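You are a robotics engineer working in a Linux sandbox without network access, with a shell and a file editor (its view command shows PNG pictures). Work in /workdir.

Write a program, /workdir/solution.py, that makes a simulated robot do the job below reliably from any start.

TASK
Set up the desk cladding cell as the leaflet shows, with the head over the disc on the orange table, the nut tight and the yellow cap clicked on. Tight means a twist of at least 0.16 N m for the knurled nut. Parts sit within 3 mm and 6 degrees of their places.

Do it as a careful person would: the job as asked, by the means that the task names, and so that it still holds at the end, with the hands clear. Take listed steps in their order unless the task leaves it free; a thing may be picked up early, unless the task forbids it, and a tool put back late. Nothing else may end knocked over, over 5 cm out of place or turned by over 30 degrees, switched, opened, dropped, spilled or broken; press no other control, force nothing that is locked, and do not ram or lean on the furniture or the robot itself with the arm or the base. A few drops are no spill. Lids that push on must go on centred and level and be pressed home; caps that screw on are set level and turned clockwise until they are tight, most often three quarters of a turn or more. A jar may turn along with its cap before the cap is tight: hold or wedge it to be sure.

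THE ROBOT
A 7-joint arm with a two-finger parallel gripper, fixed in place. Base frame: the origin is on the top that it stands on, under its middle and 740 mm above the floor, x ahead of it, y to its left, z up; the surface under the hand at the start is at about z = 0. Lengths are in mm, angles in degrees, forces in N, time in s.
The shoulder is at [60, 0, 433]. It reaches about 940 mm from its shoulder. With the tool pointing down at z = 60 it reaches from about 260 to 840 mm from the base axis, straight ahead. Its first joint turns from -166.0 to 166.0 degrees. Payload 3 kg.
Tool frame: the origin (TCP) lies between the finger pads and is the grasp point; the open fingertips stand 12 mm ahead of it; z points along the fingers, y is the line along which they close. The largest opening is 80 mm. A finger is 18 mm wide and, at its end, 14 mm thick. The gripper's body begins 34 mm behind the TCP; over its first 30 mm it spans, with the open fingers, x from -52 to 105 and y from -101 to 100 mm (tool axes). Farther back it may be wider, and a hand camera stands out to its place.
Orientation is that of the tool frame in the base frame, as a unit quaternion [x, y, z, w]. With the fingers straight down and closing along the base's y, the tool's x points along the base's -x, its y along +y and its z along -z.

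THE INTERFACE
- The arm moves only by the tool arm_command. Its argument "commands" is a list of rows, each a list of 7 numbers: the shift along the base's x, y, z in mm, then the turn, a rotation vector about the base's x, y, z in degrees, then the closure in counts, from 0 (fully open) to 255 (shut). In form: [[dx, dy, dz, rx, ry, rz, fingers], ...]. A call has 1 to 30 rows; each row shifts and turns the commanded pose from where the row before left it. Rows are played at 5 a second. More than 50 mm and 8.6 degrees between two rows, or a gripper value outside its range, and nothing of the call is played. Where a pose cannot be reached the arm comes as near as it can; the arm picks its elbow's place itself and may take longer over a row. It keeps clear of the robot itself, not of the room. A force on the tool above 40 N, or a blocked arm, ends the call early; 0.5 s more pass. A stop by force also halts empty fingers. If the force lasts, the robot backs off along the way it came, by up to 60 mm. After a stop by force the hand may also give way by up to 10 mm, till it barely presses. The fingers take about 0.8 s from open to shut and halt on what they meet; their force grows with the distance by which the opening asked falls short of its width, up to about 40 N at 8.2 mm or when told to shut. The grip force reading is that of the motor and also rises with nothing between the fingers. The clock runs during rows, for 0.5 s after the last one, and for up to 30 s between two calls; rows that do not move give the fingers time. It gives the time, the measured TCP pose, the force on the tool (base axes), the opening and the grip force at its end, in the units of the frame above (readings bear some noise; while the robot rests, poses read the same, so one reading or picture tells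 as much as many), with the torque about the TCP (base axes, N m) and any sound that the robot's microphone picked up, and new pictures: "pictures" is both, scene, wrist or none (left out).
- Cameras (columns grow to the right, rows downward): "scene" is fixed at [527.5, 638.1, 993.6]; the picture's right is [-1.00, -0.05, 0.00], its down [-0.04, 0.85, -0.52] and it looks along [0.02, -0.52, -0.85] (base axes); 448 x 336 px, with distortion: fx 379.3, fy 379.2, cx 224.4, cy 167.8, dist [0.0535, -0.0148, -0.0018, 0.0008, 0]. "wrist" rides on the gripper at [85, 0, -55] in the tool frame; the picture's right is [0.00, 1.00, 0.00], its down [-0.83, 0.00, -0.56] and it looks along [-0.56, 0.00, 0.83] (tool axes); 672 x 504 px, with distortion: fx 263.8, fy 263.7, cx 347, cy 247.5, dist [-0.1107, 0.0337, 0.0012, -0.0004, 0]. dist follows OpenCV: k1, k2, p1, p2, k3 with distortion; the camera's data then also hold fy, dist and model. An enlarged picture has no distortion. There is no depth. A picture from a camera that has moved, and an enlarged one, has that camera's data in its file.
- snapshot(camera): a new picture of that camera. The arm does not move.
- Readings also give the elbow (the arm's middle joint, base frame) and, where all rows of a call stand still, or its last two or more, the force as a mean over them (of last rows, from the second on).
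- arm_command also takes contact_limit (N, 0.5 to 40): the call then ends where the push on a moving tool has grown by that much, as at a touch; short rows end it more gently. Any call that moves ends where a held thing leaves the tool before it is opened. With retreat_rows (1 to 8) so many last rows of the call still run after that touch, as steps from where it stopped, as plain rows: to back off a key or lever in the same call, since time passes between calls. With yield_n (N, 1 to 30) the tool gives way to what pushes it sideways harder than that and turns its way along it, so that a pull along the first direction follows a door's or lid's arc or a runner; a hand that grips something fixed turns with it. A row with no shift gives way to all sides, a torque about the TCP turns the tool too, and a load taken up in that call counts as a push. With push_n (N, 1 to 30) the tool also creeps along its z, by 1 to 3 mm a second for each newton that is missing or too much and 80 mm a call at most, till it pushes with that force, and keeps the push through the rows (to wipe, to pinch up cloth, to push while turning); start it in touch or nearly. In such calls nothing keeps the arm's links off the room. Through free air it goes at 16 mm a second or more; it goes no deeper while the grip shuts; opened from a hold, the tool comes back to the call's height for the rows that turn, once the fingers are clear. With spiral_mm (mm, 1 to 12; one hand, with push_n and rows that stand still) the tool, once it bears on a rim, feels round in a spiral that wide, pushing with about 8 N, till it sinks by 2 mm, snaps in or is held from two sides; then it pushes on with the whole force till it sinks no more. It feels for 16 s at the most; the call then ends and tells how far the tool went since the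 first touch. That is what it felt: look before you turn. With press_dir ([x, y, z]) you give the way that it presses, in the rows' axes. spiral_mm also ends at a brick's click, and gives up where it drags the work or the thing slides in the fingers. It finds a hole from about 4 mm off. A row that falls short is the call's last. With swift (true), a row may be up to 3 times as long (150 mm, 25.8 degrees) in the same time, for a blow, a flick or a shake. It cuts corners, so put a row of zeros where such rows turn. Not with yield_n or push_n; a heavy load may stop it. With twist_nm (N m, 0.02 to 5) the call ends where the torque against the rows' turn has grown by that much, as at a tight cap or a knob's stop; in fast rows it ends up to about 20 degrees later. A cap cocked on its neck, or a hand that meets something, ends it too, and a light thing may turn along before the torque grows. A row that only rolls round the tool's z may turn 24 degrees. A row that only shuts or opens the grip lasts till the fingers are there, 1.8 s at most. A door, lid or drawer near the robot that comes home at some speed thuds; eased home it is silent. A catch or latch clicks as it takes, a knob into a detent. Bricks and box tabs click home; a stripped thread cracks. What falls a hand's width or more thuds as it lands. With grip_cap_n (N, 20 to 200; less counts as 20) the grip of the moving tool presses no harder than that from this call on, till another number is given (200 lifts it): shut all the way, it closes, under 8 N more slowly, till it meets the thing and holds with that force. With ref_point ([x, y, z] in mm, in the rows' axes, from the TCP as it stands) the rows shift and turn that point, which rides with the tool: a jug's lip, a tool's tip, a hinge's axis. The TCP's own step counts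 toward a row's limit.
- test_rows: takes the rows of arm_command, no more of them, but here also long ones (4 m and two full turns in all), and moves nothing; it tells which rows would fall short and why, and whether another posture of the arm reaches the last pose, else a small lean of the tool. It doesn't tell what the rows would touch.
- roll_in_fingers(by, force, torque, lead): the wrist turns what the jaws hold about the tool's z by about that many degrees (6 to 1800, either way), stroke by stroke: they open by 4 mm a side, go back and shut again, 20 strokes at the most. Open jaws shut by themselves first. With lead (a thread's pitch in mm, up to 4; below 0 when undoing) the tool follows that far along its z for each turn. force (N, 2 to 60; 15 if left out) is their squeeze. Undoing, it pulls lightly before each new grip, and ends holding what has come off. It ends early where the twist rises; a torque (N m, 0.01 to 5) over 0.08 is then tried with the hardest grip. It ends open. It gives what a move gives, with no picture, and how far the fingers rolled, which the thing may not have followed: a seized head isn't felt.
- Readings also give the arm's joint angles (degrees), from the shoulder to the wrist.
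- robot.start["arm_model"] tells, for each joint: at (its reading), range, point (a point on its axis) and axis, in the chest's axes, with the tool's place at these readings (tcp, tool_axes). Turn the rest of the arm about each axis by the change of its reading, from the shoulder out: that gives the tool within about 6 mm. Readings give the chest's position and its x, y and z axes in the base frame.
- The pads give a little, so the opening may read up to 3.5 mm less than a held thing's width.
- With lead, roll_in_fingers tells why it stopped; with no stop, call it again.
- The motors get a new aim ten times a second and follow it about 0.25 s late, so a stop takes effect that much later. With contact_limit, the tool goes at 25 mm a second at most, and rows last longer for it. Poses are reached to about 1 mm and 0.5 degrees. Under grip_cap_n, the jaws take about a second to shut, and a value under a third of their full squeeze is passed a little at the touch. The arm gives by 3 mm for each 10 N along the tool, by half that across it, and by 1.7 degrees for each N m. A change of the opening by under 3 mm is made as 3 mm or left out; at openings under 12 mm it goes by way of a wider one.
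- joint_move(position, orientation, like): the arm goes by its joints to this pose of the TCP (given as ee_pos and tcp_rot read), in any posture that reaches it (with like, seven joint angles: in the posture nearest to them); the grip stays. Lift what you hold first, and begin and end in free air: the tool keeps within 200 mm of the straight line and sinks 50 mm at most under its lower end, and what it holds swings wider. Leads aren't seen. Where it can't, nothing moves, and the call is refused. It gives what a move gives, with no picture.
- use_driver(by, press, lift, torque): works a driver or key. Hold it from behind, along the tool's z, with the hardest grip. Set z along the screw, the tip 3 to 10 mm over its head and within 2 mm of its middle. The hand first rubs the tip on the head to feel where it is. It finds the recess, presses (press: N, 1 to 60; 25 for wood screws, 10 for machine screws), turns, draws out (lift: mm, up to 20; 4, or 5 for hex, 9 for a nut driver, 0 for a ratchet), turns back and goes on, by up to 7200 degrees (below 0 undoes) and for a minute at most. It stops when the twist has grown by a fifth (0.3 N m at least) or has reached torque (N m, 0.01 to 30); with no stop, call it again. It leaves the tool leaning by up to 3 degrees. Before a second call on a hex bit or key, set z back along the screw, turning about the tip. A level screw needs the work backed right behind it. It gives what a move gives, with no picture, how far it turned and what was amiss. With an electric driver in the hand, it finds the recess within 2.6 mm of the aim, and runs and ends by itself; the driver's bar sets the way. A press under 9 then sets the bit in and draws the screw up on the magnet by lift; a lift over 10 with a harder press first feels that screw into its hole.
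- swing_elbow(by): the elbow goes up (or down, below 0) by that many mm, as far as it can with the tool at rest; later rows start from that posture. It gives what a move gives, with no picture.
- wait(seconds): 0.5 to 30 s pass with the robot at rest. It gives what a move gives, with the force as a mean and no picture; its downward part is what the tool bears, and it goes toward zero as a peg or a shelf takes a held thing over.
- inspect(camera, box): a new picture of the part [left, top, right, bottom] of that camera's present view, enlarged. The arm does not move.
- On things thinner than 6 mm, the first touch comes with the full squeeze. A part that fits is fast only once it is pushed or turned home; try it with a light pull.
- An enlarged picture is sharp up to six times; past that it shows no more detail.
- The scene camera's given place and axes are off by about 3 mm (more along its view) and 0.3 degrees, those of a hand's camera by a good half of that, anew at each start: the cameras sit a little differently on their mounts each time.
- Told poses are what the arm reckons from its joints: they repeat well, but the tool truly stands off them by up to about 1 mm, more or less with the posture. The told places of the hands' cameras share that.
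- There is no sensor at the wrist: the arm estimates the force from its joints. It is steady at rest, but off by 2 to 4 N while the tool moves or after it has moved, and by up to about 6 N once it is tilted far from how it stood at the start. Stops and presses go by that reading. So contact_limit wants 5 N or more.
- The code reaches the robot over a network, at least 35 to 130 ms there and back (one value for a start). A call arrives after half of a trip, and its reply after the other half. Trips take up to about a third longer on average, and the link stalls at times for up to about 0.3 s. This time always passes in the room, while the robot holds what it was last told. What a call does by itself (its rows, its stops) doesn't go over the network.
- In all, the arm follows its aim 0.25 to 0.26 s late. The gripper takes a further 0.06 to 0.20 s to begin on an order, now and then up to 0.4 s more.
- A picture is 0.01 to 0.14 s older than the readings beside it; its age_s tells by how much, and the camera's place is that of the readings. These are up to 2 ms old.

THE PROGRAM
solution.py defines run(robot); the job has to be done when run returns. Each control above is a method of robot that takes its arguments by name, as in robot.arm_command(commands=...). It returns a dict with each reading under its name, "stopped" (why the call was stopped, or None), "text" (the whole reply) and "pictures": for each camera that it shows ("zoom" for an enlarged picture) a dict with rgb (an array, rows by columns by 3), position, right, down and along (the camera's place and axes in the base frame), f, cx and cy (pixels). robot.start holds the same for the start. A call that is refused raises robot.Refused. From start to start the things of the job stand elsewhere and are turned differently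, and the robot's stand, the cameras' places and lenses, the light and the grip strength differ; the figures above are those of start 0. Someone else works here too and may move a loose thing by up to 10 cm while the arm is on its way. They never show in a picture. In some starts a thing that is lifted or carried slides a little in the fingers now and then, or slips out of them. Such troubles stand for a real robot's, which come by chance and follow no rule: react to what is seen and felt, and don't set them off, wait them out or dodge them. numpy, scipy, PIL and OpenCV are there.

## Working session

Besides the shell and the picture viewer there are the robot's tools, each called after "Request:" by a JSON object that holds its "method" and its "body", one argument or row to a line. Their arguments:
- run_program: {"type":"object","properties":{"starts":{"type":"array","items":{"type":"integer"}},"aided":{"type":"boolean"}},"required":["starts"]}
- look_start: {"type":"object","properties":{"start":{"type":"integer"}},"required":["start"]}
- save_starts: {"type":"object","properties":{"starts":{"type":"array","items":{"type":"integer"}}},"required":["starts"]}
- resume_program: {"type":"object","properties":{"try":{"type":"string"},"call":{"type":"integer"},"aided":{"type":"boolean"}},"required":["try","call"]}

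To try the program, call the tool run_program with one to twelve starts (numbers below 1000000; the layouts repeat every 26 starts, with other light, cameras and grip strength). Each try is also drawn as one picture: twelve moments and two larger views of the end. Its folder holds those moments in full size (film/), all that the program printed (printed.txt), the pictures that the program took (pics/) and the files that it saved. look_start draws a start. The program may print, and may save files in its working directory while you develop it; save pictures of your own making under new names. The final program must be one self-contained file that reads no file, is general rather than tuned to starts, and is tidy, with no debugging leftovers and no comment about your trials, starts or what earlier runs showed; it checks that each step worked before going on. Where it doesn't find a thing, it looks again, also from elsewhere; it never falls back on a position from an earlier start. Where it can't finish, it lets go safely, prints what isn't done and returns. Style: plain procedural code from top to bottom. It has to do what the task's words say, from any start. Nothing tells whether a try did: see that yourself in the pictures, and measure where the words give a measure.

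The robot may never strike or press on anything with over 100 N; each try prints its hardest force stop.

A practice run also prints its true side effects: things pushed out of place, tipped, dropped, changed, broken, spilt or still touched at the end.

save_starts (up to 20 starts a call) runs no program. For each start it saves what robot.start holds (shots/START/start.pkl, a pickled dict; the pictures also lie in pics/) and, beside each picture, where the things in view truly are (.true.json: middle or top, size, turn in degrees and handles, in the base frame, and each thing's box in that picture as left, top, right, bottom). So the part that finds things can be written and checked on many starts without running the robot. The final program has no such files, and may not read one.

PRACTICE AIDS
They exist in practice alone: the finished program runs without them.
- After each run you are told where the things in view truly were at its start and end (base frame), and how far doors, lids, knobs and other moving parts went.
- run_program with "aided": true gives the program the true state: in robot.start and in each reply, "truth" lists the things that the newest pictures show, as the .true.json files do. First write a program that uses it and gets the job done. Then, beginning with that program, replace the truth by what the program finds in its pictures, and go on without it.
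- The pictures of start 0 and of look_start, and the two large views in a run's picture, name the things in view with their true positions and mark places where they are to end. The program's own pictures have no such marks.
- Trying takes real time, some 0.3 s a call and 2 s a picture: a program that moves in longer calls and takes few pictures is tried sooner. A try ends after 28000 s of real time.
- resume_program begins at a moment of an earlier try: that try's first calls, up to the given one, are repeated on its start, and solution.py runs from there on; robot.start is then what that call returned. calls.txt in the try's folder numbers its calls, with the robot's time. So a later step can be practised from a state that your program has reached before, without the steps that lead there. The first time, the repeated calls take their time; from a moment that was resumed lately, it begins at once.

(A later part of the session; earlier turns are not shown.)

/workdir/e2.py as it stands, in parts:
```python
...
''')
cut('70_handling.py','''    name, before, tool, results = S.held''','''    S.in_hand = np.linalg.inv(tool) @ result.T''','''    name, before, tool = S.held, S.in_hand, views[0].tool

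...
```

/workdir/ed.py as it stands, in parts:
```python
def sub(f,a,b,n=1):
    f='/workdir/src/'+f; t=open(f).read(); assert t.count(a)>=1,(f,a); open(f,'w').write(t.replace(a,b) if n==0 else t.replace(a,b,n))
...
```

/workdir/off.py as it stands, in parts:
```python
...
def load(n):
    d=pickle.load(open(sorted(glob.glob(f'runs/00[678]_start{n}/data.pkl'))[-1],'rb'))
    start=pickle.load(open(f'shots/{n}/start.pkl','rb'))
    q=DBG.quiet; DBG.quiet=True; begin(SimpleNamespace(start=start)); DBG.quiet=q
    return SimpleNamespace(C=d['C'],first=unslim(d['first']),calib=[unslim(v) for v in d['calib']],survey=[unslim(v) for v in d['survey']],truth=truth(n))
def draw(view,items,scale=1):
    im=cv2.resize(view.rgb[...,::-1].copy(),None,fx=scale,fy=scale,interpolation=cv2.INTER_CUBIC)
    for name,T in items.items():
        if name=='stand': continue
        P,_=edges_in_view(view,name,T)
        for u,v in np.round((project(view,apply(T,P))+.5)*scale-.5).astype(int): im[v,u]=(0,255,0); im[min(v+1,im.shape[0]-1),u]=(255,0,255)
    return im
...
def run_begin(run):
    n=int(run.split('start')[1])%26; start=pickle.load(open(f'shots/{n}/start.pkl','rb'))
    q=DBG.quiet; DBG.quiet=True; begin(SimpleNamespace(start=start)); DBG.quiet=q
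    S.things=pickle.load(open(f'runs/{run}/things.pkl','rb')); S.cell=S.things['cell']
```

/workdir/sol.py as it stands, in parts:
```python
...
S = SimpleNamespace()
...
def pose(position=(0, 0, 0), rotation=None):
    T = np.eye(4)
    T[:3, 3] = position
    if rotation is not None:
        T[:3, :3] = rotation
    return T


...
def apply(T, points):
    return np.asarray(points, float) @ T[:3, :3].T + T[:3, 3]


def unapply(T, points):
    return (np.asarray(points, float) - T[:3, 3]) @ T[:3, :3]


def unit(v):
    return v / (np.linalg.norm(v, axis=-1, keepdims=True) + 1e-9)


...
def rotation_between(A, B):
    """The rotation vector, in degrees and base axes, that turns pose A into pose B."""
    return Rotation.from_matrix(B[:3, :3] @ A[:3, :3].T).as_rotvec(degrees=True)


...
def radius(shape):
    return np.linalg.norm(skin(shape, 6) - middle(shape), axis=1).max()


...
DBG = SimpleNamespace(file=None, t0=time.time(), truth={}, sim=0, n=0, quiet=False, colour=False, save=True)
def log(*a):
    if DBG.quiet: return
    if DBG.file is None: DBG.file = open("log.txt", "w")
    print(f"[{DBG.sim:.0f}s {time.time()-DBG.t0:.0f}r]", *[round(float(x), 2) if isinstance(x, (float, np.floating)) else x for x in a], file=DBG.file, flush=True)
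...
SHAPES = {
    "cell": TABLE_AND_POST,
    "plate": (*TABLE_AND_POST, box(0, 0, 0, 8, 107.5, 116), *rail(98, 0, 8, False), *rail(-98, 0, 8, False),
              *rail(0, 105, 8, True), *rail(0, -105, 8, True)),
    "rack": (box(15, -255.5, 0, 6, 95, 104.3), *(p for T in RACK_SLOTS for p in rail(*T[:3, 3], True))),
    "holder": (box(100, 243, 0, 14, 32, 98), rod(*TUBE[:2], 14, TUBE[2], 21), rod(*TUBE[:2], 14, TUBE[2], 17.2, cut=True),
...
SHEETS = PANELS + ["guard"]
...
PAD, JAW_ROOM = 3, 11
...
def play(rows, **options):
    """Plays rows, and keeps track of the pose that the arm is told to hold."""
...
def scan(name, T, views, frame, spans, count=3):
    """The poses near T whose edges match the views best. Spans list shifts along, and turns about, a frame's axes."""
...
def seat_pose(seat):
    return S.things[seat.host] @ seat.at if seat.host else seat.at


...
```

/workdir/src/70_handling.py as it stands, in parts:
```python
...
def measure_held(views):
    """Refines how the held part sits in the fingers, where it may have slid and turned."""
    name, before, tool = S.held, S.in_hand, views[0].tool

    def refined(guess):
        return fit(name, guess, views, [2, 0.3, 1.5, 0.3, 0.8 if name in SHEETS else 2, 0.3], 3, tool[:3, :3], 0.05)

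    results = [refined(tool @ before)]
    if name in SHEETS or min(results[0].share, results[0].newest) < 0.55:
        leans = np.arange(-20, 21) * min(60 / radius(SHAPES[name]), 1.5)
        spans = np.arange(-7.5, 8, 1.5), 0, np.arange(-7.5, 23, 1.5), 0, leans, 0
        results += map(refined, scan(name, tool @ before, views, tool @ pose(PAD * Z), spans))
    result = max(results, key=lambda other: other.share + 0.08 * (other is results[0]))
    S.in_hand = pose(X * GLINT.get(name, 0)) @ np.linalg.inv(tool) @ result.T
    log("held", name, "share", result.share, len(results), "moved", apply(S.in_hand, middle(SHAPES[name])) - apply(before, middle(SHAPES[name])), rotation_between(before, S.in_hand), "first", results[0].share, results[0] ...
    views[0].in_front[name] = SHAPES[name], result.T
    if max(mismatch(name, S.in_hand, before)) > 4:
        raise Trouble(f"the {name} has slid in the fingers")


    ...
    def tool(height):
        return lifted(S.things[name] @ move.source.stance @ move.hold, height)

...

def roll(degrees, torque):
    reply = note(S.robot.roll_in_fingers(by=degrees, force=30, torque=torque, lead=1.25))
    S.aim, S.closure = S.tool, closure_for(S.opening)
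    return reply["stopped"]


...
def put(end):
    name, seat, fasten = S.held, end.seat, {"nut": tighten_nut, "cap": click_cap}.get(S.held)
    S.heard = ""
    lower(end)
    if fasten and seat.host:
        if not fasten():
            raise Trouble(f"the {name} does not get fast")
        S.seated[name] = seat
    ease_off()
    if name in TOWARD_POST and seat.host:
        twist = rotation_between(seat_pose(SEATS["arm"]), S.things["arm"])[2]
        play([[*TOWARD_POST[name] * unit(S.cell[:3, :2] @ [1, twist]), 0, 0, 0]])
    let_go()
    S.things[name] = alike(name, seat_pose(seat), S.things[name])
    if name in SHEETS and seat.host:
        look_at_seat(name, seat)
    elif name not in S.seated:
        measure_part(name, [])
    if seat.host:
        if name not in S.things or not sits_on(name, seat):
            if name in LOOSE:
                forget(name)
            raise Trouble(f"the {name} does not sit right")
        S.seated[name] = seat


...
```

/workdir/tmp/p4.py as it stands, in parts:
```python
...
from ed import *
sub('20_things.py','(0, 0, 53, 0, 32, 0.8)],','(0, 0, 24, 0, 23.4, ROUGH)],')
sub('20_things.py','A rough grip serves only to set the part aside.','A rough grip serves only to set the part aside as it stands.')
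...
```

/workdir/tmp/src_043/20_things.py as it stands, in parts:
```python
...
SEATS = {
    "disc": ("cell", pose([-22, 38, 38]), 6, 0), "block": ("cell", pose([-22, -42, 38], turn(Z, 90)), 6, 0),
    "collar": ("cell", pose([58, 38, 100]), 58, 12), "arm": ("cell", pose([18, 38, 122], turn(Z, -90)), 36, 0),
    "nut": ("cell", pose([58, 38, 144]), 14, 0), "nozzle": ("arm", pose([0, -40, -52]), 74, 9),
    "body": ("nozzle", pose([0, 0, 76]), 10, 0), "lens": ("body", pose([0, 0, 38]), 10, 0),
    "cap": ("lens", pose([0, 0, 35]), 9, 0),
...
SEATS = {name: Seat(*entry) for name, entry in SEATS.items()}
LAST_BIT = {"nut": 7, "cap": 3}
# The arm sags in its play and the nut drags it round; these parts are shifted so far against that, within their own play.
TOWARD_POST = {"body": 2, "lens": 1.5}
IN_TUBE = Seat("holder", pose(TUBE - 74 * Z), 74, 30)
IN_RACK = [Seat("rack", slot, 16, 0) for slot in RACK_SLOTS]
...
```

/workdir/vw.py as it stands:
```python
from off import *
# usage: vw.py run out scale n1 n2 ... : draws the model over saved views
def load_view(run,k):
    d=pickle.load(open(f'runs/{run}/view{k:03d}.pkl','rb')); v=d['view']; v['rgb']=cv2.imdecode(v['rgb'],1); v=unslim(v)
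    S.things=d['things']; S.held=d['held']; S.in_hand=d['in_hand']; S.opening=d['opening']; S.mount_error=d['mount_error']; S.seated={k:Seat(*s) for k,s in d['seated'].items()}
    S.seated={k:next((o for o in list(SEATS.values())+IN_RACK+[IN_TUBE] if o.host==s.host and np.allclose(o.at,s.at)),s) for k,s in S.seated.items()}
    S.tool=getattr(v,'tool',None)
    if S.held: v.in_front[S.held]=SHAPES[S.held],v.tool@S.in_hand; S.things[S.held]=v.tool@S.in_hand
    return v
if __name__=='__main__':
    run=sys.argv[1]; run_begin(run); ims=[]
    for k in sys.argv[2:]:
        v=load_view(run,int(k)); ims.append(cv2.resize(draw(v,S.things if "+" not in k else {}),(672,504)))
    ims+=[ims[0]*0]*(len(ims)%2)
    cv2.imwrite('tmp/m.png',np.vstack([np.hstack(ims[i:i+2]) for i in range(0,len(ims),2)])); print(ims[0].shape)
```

```bash
cd /workdir && cat > tmp/e1.py <<'E'
from ed import sub
sub('20_things.py','''# The arm sags in its play and the nut drags it round; these parts are shifted so far against that, within their own play.
TOWARD_POST = {"body": 2, "lens": 1.5}
''','''HEAD, HEAD_LINE = ["body", "lens", "cap"], np.array([-20.5, 38, 0])
''')
sub('70_handling.py','''def roll(degrees, torque):''','''def true_up():
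    """The arm sags in its play and the nut drags it round. Draws the head back, to just past the line over the disc."""
    shift = apply(S.things["cell"], HEAD_LINE) - (S.tool @ S.in_hand)[:3, 3]
    play([[*np.clip(shift[:2], -5, 5) / 2, 0, 0, 0, 0]] * 2)
    log("true up", shift, unapply(S.things["cell"], (S.tool @ S.in_hand)[:3, 3]), S.force)  #DBG


def roll(degrees, torque):''')
sub('70_handling.py','''    if name in TOWARD_POST and seat.host:
        twist = rotation_between(seat_pose(SEATS["arm"]), S.things["arm"])[2]
        play([[*TOWARD_POST[name] * unit(S.cell[:3, :2] @ [1, twist]), 0, 0, 0]])
''','''    if name in HEAD and seat.host:
        true_up()
''')
E
PYTHONPATH=. python3 tmp/e1.py
sed -i "s|st=pickle.load(open(f\"shots/{int(run.split('start')\[1\])%26}/start.pkl\",'rb'))|n=int(run.split('start')[1]); st=pickle.load(open(f\"shots/{n if os.path.exists(f'shots/{n}') else n%26}/start.pkl\",'rb'))|" res.py; grep -n "start.pkl" res.py
python3 res.py 043_start142 88 'bring("cap", SEATS["cap"])'
```

```text
5:n=int(run.split('start')[1]); st=pickle.load(open(f"shots/{n if os.path.exists(f'shots/{n}') else n%26}/start.pkl",'rb')); st={a:b for a,b in st.items() if a!='truth'}
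['280 604.3 s arm_command', '281 604.4 s inspect']
```

Request:
{"method": "resume_program", "body": {
  "try": "043_start142",
  "call": 281,
  "aided": true
}}

```text
start 142: the program ran to its end; ended at 641 s after 30 calls; force stops 0; side effects: none; picture: runs/045_start142/film.png
truly, at the start (base frame, mm): workpiece disc middle [402.0, 328.0, 9.0], turned 147.0 degrees; small die block middle [589.0, 442.0, 12.0], turned 34.0 degrees; height collar middle [611.0, 2.0, 11.0], turned 18.0 degrees; head arm middle [703.0, 297.0, 11.0], turned -44.0 degrees; powder nozzle middle [737.0, 154.0, 43.0], turned 131.0 degrees; head body middle [688.0, 497.0, 24.0], turned 110.0 degrees; lens barrel middle [564.0, 190.0, 22.0], turned -102.0 degrees; green screen panel middle [277.0, -112.0, 69.0], turned -45.0 degrees; green screen panel middle [238.0, -151.0, 69.0], turned -45.0 degrees; green screen panel middle [317.0, -72.0, 69.0], turned -45.0 degrees; gold spatter guard middle [356.0, -32.0, 32.0], turned -45.0 degrees; knurled nut middle [785.0, 369.0, 8.0], turned 98.0 degrees; yellow dust cap middle [560.0, 325.0, 8.0], turned -160.0 degrees
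truly, at the end (base frame, mm): workpiece disc middle [479.0, 142.0, 47.0], turned 15.0 degrees; small die block middle [421.0, 85.0, 50.0], turned 45.0 degrees; height collar middle [534.0, 85.0, 111.0], turned 148.0 degrees; head arm middle [506.0, 113.0, 132.0], turned -135.0 degrees; powder nozzle middle [478.0, 141.0, 111.0], turned 103.0 degrees; head body middle [477.0, 141.0, 168.0], turned -114.0 degrees; lens barrel middle [476.0, 142.0, 204.0], turned 64.0 degrees; green screen panel middle [277.0, -112.0, 69.0], turned -45.0 degrees; green screen panel middle [238.0, -151.0, 69.0], turned -45.0 degrees; green screen panel middle [317.0, -72.0, 69.0], turned -45.0 degrees; gold spatter guard middle [356.0, -32.0, 32.0], turned -45.0 degrees; knurled nut middle [535.0, 85.0, 152.0], turned -39.0 degrees; yellow dust cap middle [476.0, 142.0, 226.0], turned -80.0 degrees
```

```bash
cd /workdir && python3 lg.py '045_start142' -v 625:660 | cut -c1-200; python3 - <<'E'
import pickle,numpy as np
np.set_printoptions(precision=2,suppress=True)
d=pickle.load(open('runs/043_start142/view088.pkl','rb'))
c=d['things']['cell']; print(c, c@[-22,38,0,1], c@[58,38,0,1])
for k,T in d['things'].items(): print(k,(np.linalg.inv(c)@T)[:3,3], (np.linalg.inv(c)@T)[:3,2])
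E
```

```text
== 045_start142
625 . [475.4 141.9 253.1] F [-0.4 1.3 -0.5] op 18.2 37.4 q [19 0 0 149 0 30 -41]
625 truth yellow dust cap [475.0 142.0 246.0] yaw -79.0 tilt 0
625 view 7
625 view 8
625 host lens share 0.75 moved [0.12 -0.29 0.24] [-0.84 -0.77 0.01]
625 register lens 0.56 [-0.3 -0.09 0.37] [0.56 0.54 0.28 0.25]
625 held cap share 0.77 1 moved [-0. 0.02 -0.01] [0.03 -0.04 -0.] first 0.77 0.59 TRUE-EST [-0.3 0.1 -0.5] tilt 0/0.0
627 . [475.2 142.1 249.2] F [0.2 1.5 0.4] op 18.2 36.9 q [19 1 0 149 0 30 -41]
627 truth yellow dust cap [475.0 142.0 242.0] yaw -79.0 tilt 0
627 . [475.0 142.0 245.8] F [0.4 1.0 -0.2] op 18.2 37.0 q [19 1 0 149 0 29 -41]
627 truth yellow dust cap [475.0 142.0 239.0] yaw -79.0 tilt 0
628 . [475.3 142.0 243.9] F [2.7 0.3 0.0] op 18.2 37.3 q [19 2 0 149 0 29 -41]
628 truth yellow dust cap [475.0 142.0 237.0] yaw -79.0 tilt 0
628 steer [-0.07 -0.1 -0.29] [0.21 -0.24 0.]
630 . [475.5 142.2 234.1] F [0.8 2.1 2.5] op 18.2 37.3 q [19 3 0 149 0 27 -41]
630 truth yellow dust cap [476.0 142.0 227.0] yaw -79.0 tilt 0
630 short [0.27 0.3 -1.01] [0.8 2.1 2.5]
630 short [0.27 0.3 -1.01] [0.8 2.1 2.5]
630 short [0.27 0.3 -1.01] [0.8 2.1 2.5]
630 short [0.27 0.3 -1.01] [0.8 2.1 2.5]
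631 . [475.5 141.9 233.8] F [0.2 1.7 5.9] op 18.2 37.4 q [19 3 0 149 0 27 -41]
632 . [475.7 142.3 232.5] F [-0.4 2.6 10.3] op 18.2 37.6 q [19 4 0 149 0 27 -41] heard: snap
633 . [475.7 142.0 232.9] F [0.2 2.3 4.6] op 18.2 37.6 q [18 4 0 149 0 27 -41]
634 . [477.3 140.9 233.3] F [-1.5 2.9 4.8] op 18.2 36.5 q [18 4 0 149 1 27 -41]
634 truth lens barrel [478.0 141.0 205.0] yaw 64.0 tilt 0
634 truth yellow dust cap [478.0 141.0 227.0] yaw -79.0 tilt 0
634 true up [3.3 -1.25 -217.97] [-21.87 36.88 218.37] [-1.5 2.9 4.8]
636 . [476.9 141.1 233.2] F [-0.4 0.4 1.9] op 30.2 0.0 q [18 4 0 149 0 27 -41]
636 truth lens barrel [476.0 142.0 204.0] yaw 64.0 tilt 1
636 truth yellow dust cap [476.0 142.0 226.0] yaw -80.0 tilt 1
637 . [478.5 140.7 292.3] F [1.1 1.1 -2.0] op 30.2 0.0 q [18 -5 0 148 0 37 -41]
637 seated cap 0.0 0.0 TRUE-EST [0.9 0.1 0.5] tilt 1/0.0
637 travel 0 0 to [465.74 165.81 404.46] q [29. -13. -2. 136. -16. 65. -54.]
639 . [465.6 166.6 404.3] F [-0.2 1.4 1.3] op 30.2 0.1 q [28 -13 0 136 -16 65 -55]
640 . [465.8 166.5 404.1] F [-0.2 1.5 1.2] op 30.2 0.1 q [28 -13 0 136 -16 65 -54]
641 . [465.8 166.5 404.1] F [-0.2 1.5 1.2] op 30.2 0.0 q [28 -13 0 136 -16 65 -54]
641 FINAL disc [1.1 0.2 -0.3] tilt 0; block [-0.2 -0.3 -0.3] tilt 0; collar [-0.3 -0.1 -0.3] tilt 1; arm [-0.1 -0.4 -1.3] tilt 1; nut [0.6 0.1 0.2] tilt 0; nozzle [0.1 -0.8 -2.3] tilt 1; body [-0.8 -0
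[[  0.71   0.71  -0.   466.46]
 [ -0.71   0.71   0.    99.36]
 [  0.     0.     1.     0.29]
 [  0.     0.     0.     1.  ]] [477.88 141.76   0.29   1.  ] [534.31  85.06   0.29   1.  ]
stand [-258.62 -400.72   -0.29] [0. 0. 1.]
cell [0. 0. 0.] [-0. -0.  1.]
plate [0. 0. 0.] [-0. -0.  1.]
rack [0. 0. 0.] [-0. -0.  1.]
holder [0. 0. 0.] [-0. -0.  1.]
wall [0. 0. 0.] [-0. -0.  1.]
guard [  15. -172.    6.] [-0. -0.  1.]
panel 1 [  15. -228.    6.] [-0. -0.  1.]
panel 2 [  15. -284.    6.] [-0. -0.  1.]
panel 3 [  15. -340.    6.] [-0. -0.  1.]
leaflet [208.72 361.4   -0.28] [0.45 0.02 0.89]
arm [ 17.79  38.15 120.23] [0. 0. 1.]
body [-23.23  36.46 143.41] [0. 0. 1.]
nozzle [-22.65  38.02  66.88] [0. 0. 1.]
cap [-94.99 224.66  -0.4 ] [-0.  0.  1.]
nut [ 58.  38. 144.] [0. 0. 1.]
lens [-23.23  36.46 181.41] [0. 0. 1.]
disc [-22.03  38.59  37.28] [-0.01 -0.01  1.  ]
block [-22.36 -41.51  37.77] [ 0. -0.  1.]
collar [57.72 38.02 99.24] [ 0.   -0.02  1.  ]
```

```bash
cd /workdir && sed -i 's/np.array(\[-20.5, 38, 0\])/np.array([-19, 38, 0])/' src/20_things.py && sed -i 's/np.clip(shift\[:2\], -5, 5)/np.clip(shift[:2], -6, 6)/' src/70_handling.py && python3 res.py 043_start142 88 'bring("cap", SEATS["cap"])'
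```

```text
['280 604.3 s arm_command', '281 604.4 s inspect']
```

Request:
{"method": "resume_program", "body": {
  "try": "043_start142",
  "call": 281,
  "aided": true
}}

```text
start 142: the program ran to its end; ended at 643 s after 31 calls; force stops 0; side effects: none; picture: runs/046_start142/film.png
truly, at the start (base frame, mm): workpiece disc middle [402.0, 328.0, 9.0], turned 147.0 degrees; small die block middle [589.0, 442.0, 12.0], turned 34.0 degrees; height collar middle [611.0, 2.0, 11.0], turned 18.0 degrees; head arm middle [703.0, 297.0, 11.0], turned -44.0 degrees; powder nozzle middle [737.0, 154.0, 43.0], turned 131.0 degrees; head body middle [688.0, 497.0, 24.0], turned 110.0 degrees; lens barrel middle [564.0, 190.0, 22.0], turned -102.0 degrees; green screen panel middle [277.0, -112.0, 69.0], turned -45.0 degrees; green screen panel middle [238.0, -151.0, 69.0], turned -45.0 degrees; green screen panel middle [317.0, -72.0, 69.0], turned -45.0 degrees; gold spatter guard middle [356.0, -32.0, 32.0], turned -45.0 degrees; knurled nut middle [785.0, 369.0, 8.0], turned 98.0 degrees; yellow dust cap middle [560.0, 325.0, 8.0], turned -160.0 degrees
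truly, at the end (base frame, mm): workpiece disc middle [479.0, 142.0, 47.0], turned 15.0 degrees; small die block middle [421.0, 85.0, 50.0], turned 45.0 degrees; height collar middle [534.0, 85.0, 111.0], turned 148.0 degrees; head arm middle [506.0, 113.0, 132.0], turned -135.0 degrees; powder nozzle middle [478.0, 141.0, 111.0], turned 103.0 degrees; head body middle [477.0, 141.0, 168.0], turned -113.0 degrees; lens barrel middle [477.0, 142.0, 204.0], turned 63.0 degrees; green screen panel middle [277.0, -112.0, 69.0], turned -45.0 degrees; green screen panel middle [238.0, -151.0, 69.0], turned -45.0 degrees; green screen panel middle [317.0, -72.0, 69.0], turned -45.0 degrees; gold spatter guard middle [356.0, -32.0, 32.0], turned -45.0 degrees; knurled nut middle [535.0, 85.0, 152.0], turned -39.0 degrees; yellow dust cap middle [476.0, 142.0, 226.0], turned -80.0 degrees
```

```bash
cd /workdir && python3 lg.py '046_start142' -v 630:660 | cut -c1-330
```

```text
== 046_start142
632 . [475.8 141.8 233.7] F [-0.6 1.3 2.4] op 18.2 37.5 q [18 3 0 149 0 27 -40] stopped in row 8: TOUCH
632 truth yellow dust cap [476.0 142.0 227.0] yaw -80.0 tilt 1
632 short [0.65 -0.1 -1.15] [-0.6 1.3 2.4]
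632 short [0.65 -0.1 -1.15] [-0.6 1.3 2.4]
632 short [0.65 -0.1 -1.15] [-0.6 1.3 2.4]
632 short [0.65 -0.1 -1.15] [-0.6 1.3 2.4]
633 . [475.7 142.1 233.2] F [0.0 1.9 6.1] op 18.2 36.7 q [19 3 0 149 0 27 -40]
634 . [475.8 142.4 232.9] F [-1.7 2.2 8.3] op 18.2 37.6 q [18 4 0 149 0 27 -40]
635 . [475.7 142.5 231.9] F [-2.3 1.9 12.4] op 18.2 37.1 q [19 4 0 149 0 27 -40] heard: snap
636 . [475.2 141.9 232.4] F [-1.6 0.6 2.9] op 18.2 37.4 q [18 4 0 150 0 27 -40]
637 . [479.0 140.5 233.3] F [-3.1 2.7 5.1] op 18.2 37.5 q [18 4 0 149 0 28 -41]
637 truth head body [478.0 141.0 169.0] yaw -113.0 tilt 1
637 truth lens barrel [479.0 140.0 205.0] yaw 64.0 tilt 1
637 truth yellow dust cap [479.0 140.0 227.0] yaw -80.0 tilt 1
637 true up [4.92 -2.09 -217.85] [-20.35 37.63 218.76] [-3.1 2.7 5.1]
638 . [478.6 140.6 233.3] F [0.0 2.3 -1.0] op 30.2 0.1 q [18 4 0 149 0 28 -41]
638 truth lens barrel [477.0 142.0 204.0] yaw 63.0 tilt 1
638 truth yellow dust cap [476.0 142.0 226.0] yaw -80.0 tilt 1
640 . [480.3 139.3 291.9] F [0.1 -1.3 -1.1] op 30.2 0.0 q [18 -5 0 147 0 37 -41]
640 seated cap 0.0 0.0 TRUE-EST [1. 0.3 0.4] tilt 1/0.0
640 travel 0 0 to [465.74 165.81 404.46] q [29. -13. -2. 136. -16. 65. -54.]
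641 . [465.8 165.7 404.9] F [-0.4 0.5 1.6] op 30.2 0.0 q [29 -13 -2 136 -16 65 -55]
642 . [466.0 165.7 404.7] F [-0.5 0.7 1.6] op 30.2 0.0 q [29 -13 -2 136 -16 65 -54]
643 . [466.0 165.7 404.7] F [-0.4 0.7 1.6] op 30.2 0.1 q [29 -13 -2 136 -16 65 -54]
643 FINAL disc [1.1 0.2 -0.3] tilt 0; block [-0.2 -0.3 -0.3] tilt 0; collar [-0.3 -0.1 -0.3] tilt 1; arm [-0.1 -0.4 -1.3] tilt 1; nut [0.6 0.1 0.2] tilt 0; nozzle [0.1 -0.8 -2.3] tilt 1; body [-0.8 -0
```

```bash
cd /workdir && cat > tmp/e1.py <<'E'
from ed import sub
sub('20_things.py','''HEAD, HEAD_LINE = ["body", "lens", "cap"], np.array([-19, 38, 0])
''','''# The arm sags in its play and the nut drags it round; the head's parts are drawn so far past the disc's middle against that.
TOWARD_POST = {"body": 1.5, "lens": 2, "cap": 3}
''')
sub('70_handling.py','''    """The arm sags in its play and the nut drags it round. Draws the head back, to just past the line over the disc."""
    shift = apply(S.things["cell"], HEAD_LINE) - (S.tool @ S.in_hand)[:3, 3]
''','''    """Shifts the head by the held part, within the play of its joints, so that it comes to rest over the disc."""
    shift = apply(seat_pose(SEATS["disc"]), TOWARD_POST[S.held] * X) - (S.tool @ S.in_hand)[:3, 3]
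''')
sub('70_handling.py','''    if name in HEAD and seat.host:''','''    if name in TOWARD_POST and seat.host:''')
E
PYTHONPATH=. python3 tmp/e1.py && python3 build.py; python3 lg.py '043_start139' 'TROUBLE|plan|found|at seat|held' | awk '/plan panel 2/{f=1} f' | cut -c1-220;  python3 lg.py '043_start139' -v 840:965 | grep -E "stopped|FORCE|heard" | cut -c1-200
```

```text
812 plan panel 2 to plate final cost 4.65 1.59 1.85 grip [-30. 0. 107.] leans [20 20] askew [0 0] drop 0.0
849 TROUBLE the panel 2 slipped in the fingers
850 held panel 2 share 0.23 4 moved [-0.02 0.03 -0.23] [-0.34 -0.08 0.33] first 0.23 0.45 unseen
850 plan panel 2 to plate final cost 5.7 0.0 4.5 grip [-29.48 0.21 106.37] leans [20 20] askew [0 0] drop 0.0
872 held panel 2 share 0.27 4 moved [-0.14 -0.2 0.04] [-0.29 0.07 0.05] first 0.27 0.1 unseen
879 TROUBLE the arm stopped 9 mm short: stopped in row 4: TOUCH
881 held panel 2 share 0.32 4 moved [11.45 0.24 -6.97] [0. 4.95 -0.26] first 0.23 0.25 unseen
881 plan panel 2 to plate final cost 8.67 0.0 7.47 grip [-20.02 0.4 102.15] leans [25 25] askew [-4 1] drop 0.0
902 held panel 2 share 0.37 4 moved [0.28 0.42 0.52] [0.08 0.4 -0.14] first 0.37 0.34 unseen
910 TROUBLE the arm stopped 13 mm short: stopped in row 4: TOUCH
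912 held panel 2 share 0.3 4 moved [0.97 -0.14 0.59] [0.17 0.41 -0.09] first 0.3 0.24 unseen
912 plan panel 2 to rack stopover cost 10.97 0.0 1.41 grip [-19.95 -0.08 103.41] leans [26 26] askew [-5 0] drop 0.0
936 held panel 2 share 0.41 4 moved [0.93 -0.24 1.22] [0.44 0.45 -0.03] first 0.41 0.44 unseen
943 TROUBLE the arm stopped 2 mm short: stopped in row 4: TOUCH
945 held panel 2 share 0.48 4 moved [6.91 -0.31 16.79] [-0.26 -0.36 0.3] first 0.38 0.37 unseen
945 plan panel 2 to rack stopover cost 10.83 0.0 1.38 grip [-20.87 0.42 123.] leans [26 26] askew [0 0] drop 0.0
961 held panel 2 share 0.58 4 moved [5.26 0.43 9.7] [0.02 0.24 -0.25] first 0.44 0.6 unseen
961 TROUBLE the panel 2 has slid in the fingers
967 held panel 2 share 0.57 4 moved [0.53 -0.18 0.77] [-0.07 0.06 0.3] first 0.57 0.87 unseen
967 plan panel 2 to rack stopover cost 10.87 0.0 1.41 grip [-20.63 0.3 134.84] leans [26 26] askew [0 0] drop 0.0
985 held panel 2 share 0.61 4 moved [0.27 0.15 -0.36] [-0.04 0.4 -0.2] first 0.61 0.83 unseen
991 held panel 2 share 0.59 4 moved [-0.23 0.13 -0.14] [-0.02 -0.06 -0.06] first 0.59 0.76 unseen
1014 at seat panel 2 rack [0.68 0.68 0.61 0.49] [0.85 0.77 0.06] [0.62 0.47 -0.15]
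1014 plan panel 2 to plate final cost 4.36 1.71 1.85 grip [-20. 0. 107.] leans [20 20] askew [1 0] drop 0.0
1052 held panel 2 share 0.52 4 moved [0.41 0.21 0.05] [-0.21 0.17 0.05] first 0.52 0.77 unseen
1060 held panel 2 share 0.52 4 moved [0.21 0.18 -0.02] [-0.13 0.02 0.01] first 0.52 0.69 unseen
1083 at seat panel 2 plate [0.72 0.73 0.6 0.72] [0.95 -0.21 -0.36] [0.08 -0.05 -0.01]
1083 plan guard to rack final cost 2.79 1.19 1.6 grip [0. 0. 34.] leans [20 20] askew [0 0] drop 0.0
1113 held guard share 0.68 4 moved [-0.18 -0.04 -0.78] [-0.12 -0.01 0.08] first 0.68 0.87 unseen
1119 held guard share 0.64 4 moved [-0.05 -0.03 -0.37] [-0.05 0.15 0.07] first 0.64 0.68 unseen
1144 at seat guard rack [0.75 0.74 0.75 0.69] [0.36 0.48 0.09] [0.18 0.5 -0.16]
1144 plan panel 3 to plate final cost 3.15 1.57 1.18 grip [-10. 0. 107.] leans [30 30] askew [0 0] drop 0.0
1178 held panel 3 share 0.63 4 moved [1.68 0.77 0.01] [-0.39 0.18 -0.21] first 0.63 0.86 unseen
1184 held panel 3 share 0.69 4 moved [0.25 0.05 -0.1] [-0.04 -0.04 -0.02] first 0.69 0.85 unseen
1211 at seat panel 3 plate [0.78 0.78 0.68 0.69] [0.41 -0.86 -1.04] [-0.6 0.04 -0.14]
1211 plan guard to plate final cost 5.81 3.08 1.93 grip [20. 0. 34.] leans [1 0] askew [0 0] drop 0.0
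1274 held guard share 0.68 4 moved [-0.52 -0.02 -0.02] [-0.28 -0.54 0.25] first 0.68 0.93 unseen
1281 held guard share 0.68 4 moved [0.21 -0.03 0.02] [-0.08 0.01 0.02] first 0.68 0.84 unseen
1312 at seat guard plate [0.82 0.82 0.67 0.82] [0.06 0.34 0.16] [0.56 0.01 0.02]
879 . [357.4 268.5 154.4] F [0.3 -1.6 1.5] op 3.1 39.6 q [32 15 15 150 89 9 -131] stopped in row 4: TOUCH
879 TROUBLE the arm stopped 9 mm short: stopped in row 4: TOUCH
910 . [357.5 277.1 153.8] F [-0.4 -1.2 0.9] op 3.1 38.7 q [35 16 11 148 100 14 -143] stopped in row 4: TOUCH
910 TROUBLE the arm stopped 13 mm short: stopped in row 4: TOUCH
943 . [296.8 73.4 143.2] F [-1.4 0.1 1.2] op 3.1 39.0 q [15 7 0 165 12 34 -176] stopped in row 4: TOUCH
943 TROUBLE the arm stopped 2 mm short: stopped in row 4: TOUCH
```

```bash
cd /workdir && python3 lg.py '043_start138' -v 200:530 | grep -E "TROUBLE|plan|found|push|stopped|heard|grip|part " | cut -c1-220
```

```text
205 part collar share 0.79 0.81 moved [0.16 0.09 -0.88] [0.72 -0.71 -0.11]
205 push nozzle [677.25 39.75 58.74] [722.55 47.73 58.74] ('tight' 'wide') [10. 40. 13.99 90. -0.26 -19. -21.67 78. 26.32] [0.46 0.33]
231 part nozzle share 0.68 0.69 moved [-0.12 -1. -0.45] [0.61 -0.13 -0.02]
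237 . [704.9 42.8 59.2] F [-0.3 -0.1 -0.3] op 78.1 0.0 q [-24 56 28 109 24 3 -130] stopped in row 2: TOUCH
237 TROUBLE the arm stopped 18 mm short: stopped in row 2: TOUCH
300 found nozzle [691.51 50.66 43.05] unseen
300 push nozzle [717. 89.73 58.82] [672.2 -6.34 58.82] ('tight' 'wide') [245. 100. 15.33 270. -5.51 19.38 15.01 0. 41.41] [0.15 0.24]
334 part nozzle share 0.75 0.76 moved [0.47 -0.12 0.2] [-0.18 0.68 0.]
405 found nozzle [654.6 -26.18 43.08] unseen
405 plan nozzle to None stopover cost 13.81 2.94 1.13 grip [0. 0. 60.] leans [50 28] askew [0 0] drop 0.0
442 part nozzle share 0.93 0.96 moved [0.45 -0.71 0.47] [-0.08 0.01 0.]
444 part nozzle share 0.93 0.95 moved [0.17 0. 0.03] [0. -0.05 -0.]
448 grip nozzle 32.0 31.7 [-1.2 0.1 0.9]
471 part nozzle share 0.25 0.25 moved [-10.32 10.42 -12.14] [1.13 0.97 -2.23]
471 TROUBLE the nozzle is not where it was
529 found nozzle [533.75 431.97 13.37] unseen
529 plan nozzle to holder final cost 3.71 1.72 1.99 grip [0. 0. 85.] leans [37 40] askew [0 0] drop 3.08
```

```bash
cd /workdir && grep -n "def scan" -A32 src/50_fitting.py; grep -n -B3 -A3 "FORCE\|force on" runs/043_start139/log.txt | cut -c1-220 | head -30; grep -n "stopped" runs/043_start139/log.txt | grep -v TOUCH | cut -c1-250 | head; python3 lg.py '043_start139' -v 835:885 | cut -c1-200
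```

```text
100:def scan(name, T, views, frame, spans, count=3):
101-    """The poses near T whose edges match the views best. Spans list shifts along, and turns about, a frame's axes."""
102-    steps = np.array(list(product(*map(np.atleast_1d, spans))), float)
103-    turns, score = turn(steps[:, 3:], 1).astype(np.float32), np.zeros(len(steps))
104-    for view in copies(name, views):
105-        points, directions = edges_in_view(view, name, T)
106-        some = slice(None, None, 1 + len(points) // 200)
107-        points, directions = apply(T, points[some]), directions[some] @ T[:3, :3].T
108-        across = 0.9 * unit(np.cross(points - view.T[:3, 3], directions))
109-        view.T = np.linalg.inv(frame) @ view.T
110-        for first in range(0, len(steps) * (len(points) > 20), 2000):
111-            batch = slice(first, first + 2000)
112-            a, b = (sample(view.soft, project(view, unapply(frame, points + side) @ turns[batch].transpose(0, 2, 1)
113-                                              + steps[batch, None, :3])) for side in (across, -across))
114-            score[batch] += np.minimum(np.linalg.norm(a - b, axis=2) / (a + b).sum(2), 0.06).mean(1)
115-    found, leverage = [], np.repeat([1, np.radians(radius(SHAPES[name]))], 3)
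116-    for _ in range(count):
117-        best = steps[score.argmax()]
118-        found.append(frame @ nudge(best) @ np.linalg.inv(frame) @ T)
119-        score[np.linalg.norm((steps - best) * leverage, axis=1) < 3] = -1
120-    return found
121-
122-
123-def tint(values):
124-    """Redness and blueness of logarithmic colours."""
125-    return values[..., 0] - values[..., 1], values[..., 2] - values[..., 1]
126-
127-
128-def has_colour(name, values):
129-    """Which of some logarithmic colours are a thing's."""
130-    measures = *tint(values), values.mean(-1)
131-    return np.all([(low <= value) & (value <= high) for value, (low, high) in zip(measures, COLOURS[name])], 0)
132-
110-[82s 212r]    . [238.3, 337.4, 68.7] F [-0.8, -0.2, -1.6] op 55.4 38.5 q [ 63  30   0 152   2  -3 -74]
111-[83s 212r]    . [238.3, 337.6, 66.2] F [0.9, -0.2, -1.6] op 55.4 38.8 q [ 63  31   0 152   2  -3 -74]
112-[83s 212r]    steer [-0.14 -0.23  0.31] [ 0.18 -0.12  0.  ]
113:[85s 213r]    . [238.2, 337.7, 63.2] F [-0.9, -0.9, -1.2] op 55.4 39.3 q [ 63  32   0 152   2  -4 -74] stopped in row 4: the force on the tool changed by as much as was asked; the commanded pose now lies on the row's
114-[85s 213r] short [0.04 0.33 5.19] [-0.9 -0.9 -1.2]
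115:[86s 214r]    . [238.1, 337.3, 58.5] F [1.5, -1.0, -2.8] op 55.4 38.2 q [ 63  33   0 152   1  -4 -74] stopped in row 5: the force on the tool changed by as much as was asked; the commanded pose now lies on the row's 
116-[86s 214r] short [-0.06 -0.07  0.49] [ 1.5 -1.  -2.8]
117-[86s 214r] short [-0.06 -0.07  0.49] [ 1.5 -1.  -2.8]
118-[86s 214r] short [-0.06 -0.07  0.49] [ 1.5 -1.  -2.8]
--
164-[125s 285r]    . [237.7, 257.9, 71.2] F [0.5, -0.8, -2.9] op 55.9 39.2 q [ 63  30 -16 160 -40 -12  -1]
165-[125s 286r]    . [237.5, 257.9, 68.6] F [0.2, -0.8, -2.1] op 55.9 39.2 q [ 63  31 -16 160 -40 -13  -1]
166-[125s 286r]    steer [ 0.25 -0.18 -0.28] [-0.16  0.11  0.  ]
167:[127s 287r]    . [237.1, 257.8, 65.9] F [0.4, -0.6, -4.4] op 55.9 38.7 q [ 64  31 -16 160 -40 -13  -1] stopped in row 4: the force on the tool changed by as much as was asked; the commanded pose now lies on the row's
168-[127s 287r] short [-0.65  0.08  6.08] [ 0.4 -0.6 -4.4]
169:[128s 288r]    . [237.6, 257.4, 65.4] F [0.8, -0.4, -4.3] op 55.9 38.8 q [ 64  32 -16 160 -39 -14  -2] stopped in row 4: the force on the tool changed by as much as was asked; the commanded pose now lies on the row's
170-[128s 288r] short [-0.12 -0.23  5.57] [ 0.8 -0.4 -4.3]
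171:[131s 290r]    . [237.2, 257.2, 59.4] F [1.0, -0.7, -4.5] op 55.9 39.1 q [ 66  33 -17 160 -38 -15  -2] the tool went since the first touch: [0.1, -0.6, -0.2] stopped in row 5: the force on the tool passed its limit a
172-[131s 290r] short [-0.36 -0.58 -0.42] [ 1.  -0.7 -4.5]
173-[131s 290r] short [-0.36 -0.58 -0.42] [ 1.  -0.7 -4.5]
174-[132s 291r]    . [237.2, 257.3, 59.4] F [0.6, -0.7, -4.4] op 55.9 38.9 q [ 66  33 -17 160 -38 -15  -2]
--
261-[206s 414r]    . [288.8, 337.0, 178.9] F [0.2, 0.3, -1.1] op 43.9 39.5 q [  49   10    6  150   16   26 -140]
262-[207s 415r]    . [288.0, 337.8, 177.2] F [1.2, -0.1, -1.3] op 43.9 39.2 q [  49   11    6  150   16   26 -140]
263-[207s 415r]    steer [ 0.53 -0.2  -0.01] [-0.08  0.16  0.  ]
264:[214s 419r]    . [287.9, 337.8, 138.6] F [0.8, -0.2, -1.6] op 43.9 38.8 q [  48   18    7  149   18   20 -142] stopped in row 28: the force on the tool changed by as much as was asked; the commanded pose now lies on 
265-[214s 419r] short [-0.63  0.2  -0.09] [ 0.8 -0.2 -1.6]
266-[214s 419r] short [-0.63  0.2  -0.09] [ 0.8 -0.2 -1.6]
267-[214s 419r] short [-0.63  0.2  -0.09] [ 0.8 -0.2 -1.6]
--
113:[85s 213r]    . [238.2, 337.7, 63.2] F [-0.9, -0.9, -1.2] op 55.4 39.3 q [ 63  32   0 152   2  -4 -74] stopped in row 4: the force on the tool changed by as much as was asked; the commanded pose now lies on the row's line, as far along as the too
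115:[86s 214r]    . [238.1, 337.3, 58.5] F [1.5, -1.0, -2.8] op 55.4 38.2 q [ 63  33   0 152   1  -4 -74] stopped in row 5: the force on the tool changed by as much as was asked; the commanded pose now lies on the row's line, as far along as the tool
167:[127s 287r]    . [237.1, 257.8, 65.9] F [0.4, -0.6, -4.4] op 55.9 38.7 q [ 64  31 -16 160 -40 -13  -1] stopped in row 4: the force on the tool changed by as much as was asked; the commanded pose now lies on the row's line, as far along as the too
169:[128s 288r]    . [237.6, 257.4, 65.4] F [0.8, -0.4, -4.3] op 55.9 38.8 q [ 64  32 -16 160 -39 -14  -2] stopped in row 4: the force on the tool changed by as much as was asked; the commanded pose now lies on the row's line, as far along as the too
171:[131s 290r]    . [237.2, 257.2, 59.4] F [1.0, -0.7, -4.5] op 55.9 39.1 q [ 66  33 -17 160 -38 -15  -2] the tool went since the first touch: [0.1, -0.6, -0.2] stopped in row 5: the force on the tool passed its limit at 40 N (the readings are from 
264:[214s 419r]    . [287.9, 337.8, 138.6] F [0.8, -0.2, -1.6] op 43.9 38.8 q [  48   18    7  149   18   20 -142] stopped in row 28: the force on the tool changed by as much as was asked; the commanded pose now lies on the row's line, as far along a
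308:[245s 463r]    . [317.7, 337.5, 166.9] F [-0.4, 0.1, 1.9] op 26.7 39.0 q [ 55  13  -2 151   2  16 -24] stopped in row 8: the force on the tool changed by as much as was asked; the commanded pose now lies on the row's line, as far along as the too
315:[410s 555r]    . [318.0, 337.5, 159.4] F [0.5, -0.3, -0.4] op 41.3 0.0 q [ 61  15  -7 150   8  16  -9] fingers rolled: 184.0 strokes: 4 stopped: the twist at the wrist rose to the torque asked for
316:[434s 570r]    . [317.5, 337.3, 159.2] F [1.3, -0.9, 0.4] op 41.5 0.1 q [ 72  16 -16 150  17  16  45] fingers rolled: 59.0 strokes: 4 stopped: the twist at the wrist rose to the torque asked for
355:[474s 605r]    . [238.4, 338.4, 156.9] F [-0.9, 0.5, -0.3] op 40.5 38.9 q [  61   11    1  158    0   10 -117] stopped in row 23: the force on the tool changed by as much as was asked; the commanded pose now lies on the row's line, as far along a
== 043_start139
835 . [251.4 523.5 321.8] F [-0.4 -0.8 -1.7] op 15.6 0.1 q [75 19 -2 108 -12 72 -104]
835 travel 0 0 to [305.68 15.54 185.86] q [4. -6. -0. 170. 2. 36. -178.]
837 . [394.0 250.9 245.3] F [-1.0 1.0 0.0] op 15.6 0.0 q [41 6 -3 139 -5 54 -141]
839 . [305.6 15.5 185.8] F [1.9 1.2 -1.0] op 15.6 0.0 q [6 -6 -2 170 1 36 -178]
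839 view 116
839 part panel 2 share 0.51 0.76 moved [0.01 1.22 -0.01] [-0.15 -0. -0.07]
842 . [305.6 16.6 146.2] F [-0.3 0.2 1.2] op 15.6 0.1 q [6 4 -2 169 3 27 -179]
842 view 117
842 part panel 2 share 0.51 0.69 moved [0. 0.24 -0.] [0.04 0. -0.01]
844 . [305.4 17.0 115.6] F [-0.1 -0.1 -0.3] op 15.6 0.1 q [5 12 -1 167 5 21 -180]
845 . [305.3 17.0 115.4] F [-0.1 0.2 -0.6] op 3.7 39.2 q [5 13 -1 167 5 20 -180]
845 grip panel 2 4 3.7 [-0.1 0.2 -0.6]
846 . [305.2 17.0 152.4] F [-0.5 -0.4 -2.3] op 3.2 38.4 q [6 3 -2 169 3 28 -179]
846 travel 0 5 to [357.93 268.85 183.41] q [37. 9. 10. 154. 77. 12. -119.]
849 . [379.2 131.1 259.9] F [-0.2 -2.0 -1.7] op 3.1 39.0 q [16 -14 5 162 16 37 -127]
849 TROUBLE the panel 2 slipped in the fingers
850 . [378.2 130.9 329.5] F [0.3 -1.0 -2.4] op 3.1 38.7 q [15 -25 4 159 13 51 -124]
850 view 118
850 view 119
850 held panel 2 share 0.23 4 moved [-0.02 0.03 -0.23] [-0.34 -0.08 0.33] first 0.23 0.45 unseen
850 plan panel 2 to plate final cost 5.7 0.0 4.5 grip [-29.48 0.21 106.37] leans [20 20] askew [0 0] drop 0.0
850 travel 1 0 to [357.71 268.97 183.23] q [33. 9. 14. 154. 78. 11. -119.]
869 . [377.8 130.9 374.3] F [-1.4 0.2 -3.0] op 3.1 39.1 q [15 -30 4 156 12 59 -122]
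872 . [357.7 269.6 183.5] F [1.6 -1.8 0.6] op 3.1 38.7 q [34 9 14 154 76 11 -118]
872 view 120
872 view 121
872 host plate share 0.64 moved [-0.24 -0.77 0.13] [-0.07 0.13 -0.02]
872 register plate 0.52 [-0.5 0.4 -0.33] [0.52 0.52 0.32 0.36]
872 held panel 2 share 0.27 4 moved [-0.14 -0.2 0.04] [-0.29 0.07 0.05] first 0.27 0.1 unseen
879 . [357.4 268.5 154.4] F [0.3 -1.6 1.5] op 3.1 39.6 q [32 15 15 150 89 9 -131] stopped in row 4: TOUCH
879 TROUBLE the arm stopped 9 mm short: stopped in row 4: TOUCH
881 . [356.5 268.3 234.0] F [0.6 -1.9 -1.8] op 3.1 39.2 q [33 -2 13 159 60 16 -102]
881 view 122
881 view 123
881 held panel 2 share 0.32 4 moved [11.45 0.24 -6.97] [0. 4.95 -0.26] first 0.23 0.25 unseen
881 plan panel 2 to plate final cost 8.67 0.0 7.47 grip [-20.02 0.4 102.15] leans [25 25] askew [-4 1] drop 0.0
881 travel 1 2 to [357.3 277.44 179.03] q [36. 10. 11. 151. 92. 15. -134.]
```

```bash
cd /workdir && cat off.py | head -60; cat t63.py | head -30
```

```text
import glob, json, pickle, time, sys
import sol
from sol import *
NAMES={'workpiece disc':'disc','small die block':'block','height collar':'collar','head arm':'arm','knurled nut':'nut','powder nozzle':'nozzle','head body':'body','lens barrel':'lens','yellow dust cap':'cap','gold spatter guard':'guard','leaflet':'leaflet'}
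DBG.file=sys.stdout; DBG.save=False
def unslim(d):
    v=SimpleNamespace(**d); v.soft=cv2.GaussianBlur(v.rgb.astype(np.float32)+20,(0,0),0.8); v.level=np.percentile(v.soft.mean(2),75); v.mask=None; v.slack=getattr(v,"slack",0); return v
def truth(n):
    out={}
    for cam in 'scene','wrist':
        j=json.load(open(f'shots/{n}/pics/000_{cam}.true.json'))
        for t in (j['things'] if isinstance(j,dict) else j):
            if t['name'] in NAMES: out[NAMES[t['name']]]=t
    return out
def load(n):
    d=pickle.load(open(sorted(glob.glob(f'runs/00[678]_start{n}/data.pkl'))[-1],'rb'))
    start=pickle.load(open(f'shots/{n}/start.pkl','rb'))
    q=DBG.quiet; DBG.quiet=True; begin(SimpleNamespace(start=start)); DBG.quiet=q
    return SimpleNamespace(C=d['C'],first=unslim(d['first']),calib=[unslim(v) for v in d['calib']],survey=[unslim(v) for v in d['survey']],truth=truth(n))
def draw(view,items,scale=1):
    im=cv2.resize(view.rgb[...,::-1].copy(),None,fx=scale,fy=scale,interpolation=cv2.INTER_CUBIC)
    for name,T in items.items():
        if name=='stand': continue
        P,_=edges_in_view(view,name,T)
        for u,v in np.round((project(view,apply(T,P))+.5)*scale-.5).astype(int): im[v,u]=(0,255,0); im[min(v+1,im.shape[0]-1),u]=(255,0,255)
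    return im
STARTS=[0,1,2,3,4,5,7,8,9,10,12,15,17]
def prep(n):
    d=load(n); S.things['cell']=d.C
    r=fit('cell',d.C,d.calib,[20,20,.3,.3,.3,5],12,mount_doubt=2.5); C=r.T; S.mount_error=r.mount_error
    C=pose([*C[:2,3],0],turn(Z,np.degrees(np.arctan2(C[1,0],C[0,0]))))
    for k in 'cell','plate','rack','holder': S.things[k]=C
    for k,T in zip(['guard']+PANELS,RACK_SLOTS): S.things[k]=C@T
    for v in d.survey+[d.first]: v.T=v.told@nudge(S.mount_error)
    d.C=C; return d
def true_pose(name,t):
    R=turn(Z,t['yaw'])@turn(X,t['tilt'])
    return pose(np.array(t['centre'])-R@middle(SHAPES[name]),R)

def run_view(run,k,opening=80):
    f=glob.glob(f'runs/{run}/pics/{k:03d}_*.json')[0]; j=json.load(open(f)); j['rgb']=cv2.imread(f[:-4]+'png')[...,::-1]
    S.opening=opening; return make_view(j,'scene' not in f)
def run_begin(run):
    n=int(run.split('start')[1])%26; start=pickle.load(open(f'shots/{n}/start.pkl','rb'))
    q=DBG.quiet; DBG.quiet=True; begin(SimpleNamespace(start=start)); DBG.quiet=q
    S.things=pickle.load(open(f'runs/{run}/things.pkl','rb')); S.cell=S.things['cell']
from vw import *
run=sys.argv[1]; run_begin(run); v=load_view(run,int(sys.argv[2])); S.held=None; name=sys.argv[3]; S.joints=v.joints
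if len(sys.argv)>4: S.things[name]=eval(sys.argv[4])
print(apply(S.things[name],middle(SHAPES[name])),S.things[name][:3,2])
t=time.time(); print(plan(name,SEATS[name]) is not None, time.time()-t)
if name=='guard': t=time.time(); print(plan_drag(name) is not None, time.time()-t)
t=time.time(); print(plan_push(name) is not None, time.time()-t)
```

```bash
cd /workdir && cat vw.py | head -30; grep -h "held" runs/043_*/log.txt runs/036_*/log.txt runs/032_*/log.txt | awk '{n=$4; s=$6; if(n=="panel"){s=$7}; if(s<0.45) print n, s}' | sort | uniq -c | sort -k2 | head -70
```

```text
from off import *
# usage: vw.py run out scale n1 n2 ... : draws the model over saved views
def load_view(run,k):
    d=pickle.load(open(f'runs/{run}/view{k:03d}.pkl','rb')); v=d['view']; v['rgb']=cv2.imdecode(v['rgb'],1); v=unslim(v)
    S.things=d['things']; S.held=d['held']; S.in_hand=d['in_hand']; S.opening=d['opening']; S.mount_error=d['mount_error']; S.seated={k:Seat(*s) for k,s in d['seated'].items()}
    S.seated={k:next((o for o in list(SEATS.values())+IN_RACK+[IN_TUBE] if o.host==s.host and np.allclose(o.at,s.at)),s) for k,s in S.seated.items()}
    S.tool=getattr(v,'tool',None)
    if S.held: v.in_front[S.held]=SHAPES[S.held],v.tool@S.in_hand; S.things[S.held]=v.tool@S.in_hand
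    return v
if __name__=='__main__':
    run=sys.argv[1]; run_begin(run); ims=[]
    for k in sys.argv[2:]:
        v=load_view(run,int(k)); ims.append(cv2.resize(draw(v,S.things if "+" not in k else {}),(672,504)))
    ims+=[ims[0]*0]*(len(ims)%2)
    cv2.imwrite('tmp/m.png',np.vstack([np.hstack(ims[i:i+2]) for i in range(0,len(ims),2)])); print(ims[0].shape)
      1 panel 0.23
      1 panel 0.27
      1 panel 0.3
      1 panel 0.32
      1 panel 0.37
      1 panel 0.41
      1 panel 0.43
      1 panel 0.44
```

```bash
cd /workdir && cat > tmp/e1.py <<'E'
from ed import sub
sub('70_handling.py','''    if name in SHEETS or min(results[0].share, results[0].newest) < 0.55:
        leans = np.arange(-20, 21) * min(60 / radius(SHAPES[name]), 1.5)
        spans = np.arange(-7.5, 8, 1.5), 0, np.arange(-7.5, 23, 1.5), 0, leans, 0
        results += map(refined, scan(name, tool @ before, views, tool @ pose(PAD * Z), spans))
''','''    if name in SHEETS or min(results[0].share, results[0].newest) < 0.55:
        leans = np.arange(-20, 21) * min(60 / radius(SHAPES[name]), 1.5)
        sideways, outward = (7.5, 23) if results[0].share > 0.4 else (21, 40)
        spans = np.arange(-sideways, sideways + 1, 1.5), 0, np.arange(-7.5, outward, 1.5), 0, leans, 0
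        results += map(refined, scan(name, tool @ before, views, tool @ pose(PAD * Z), spans))
''')
E
PYTHONPATH=. python3 tmp/e1.py && python3 build.py && cat > t64.py <<'E'
from vw import *
run=sys.argv[1]; run_begin(run); ims=[]
for k in sys.argv[2:]:
    k=int(k); b=load_view(run,k+1); a=load_view(run,k); t=time.time()
    for v in a,b: v.in_front.pop(S.held,None)
    try: measure_held([a,b])
    except Trouble as e: print(e)
    print(time.time()-t); S.things[S.held]=a.tool@S.in_hand
    for v in a,b: v.in_front.pop(S.held,None); ims.append(cv2.resize(draw(v,{S.held:S.things[S.held]}),(672,504)))
cv2.imwrite('tmp/m.png',np.vstack([np.hstack(ims[i:i+2]) for i in range(0,len(ims),2)]))
E
python3 t64.py 043_start139 118 120
```

```text
[0s 6r] held panel 2 share 0.33 4 moved [23.98  0.36 23.18] [ 0.19  8.63 -0.2 ] first 0.23 0.45 unseen
the panel 2 has slid in the fingers
5.428140878677368
[0s 11r] held panel 2 share 0.47 4 moved [29.18  0.31 21.  ] [0.03 6.84 0.33] first 0.27 0.06 unseen
the panel 2 has slid in the fingers
5.091974258422852
```

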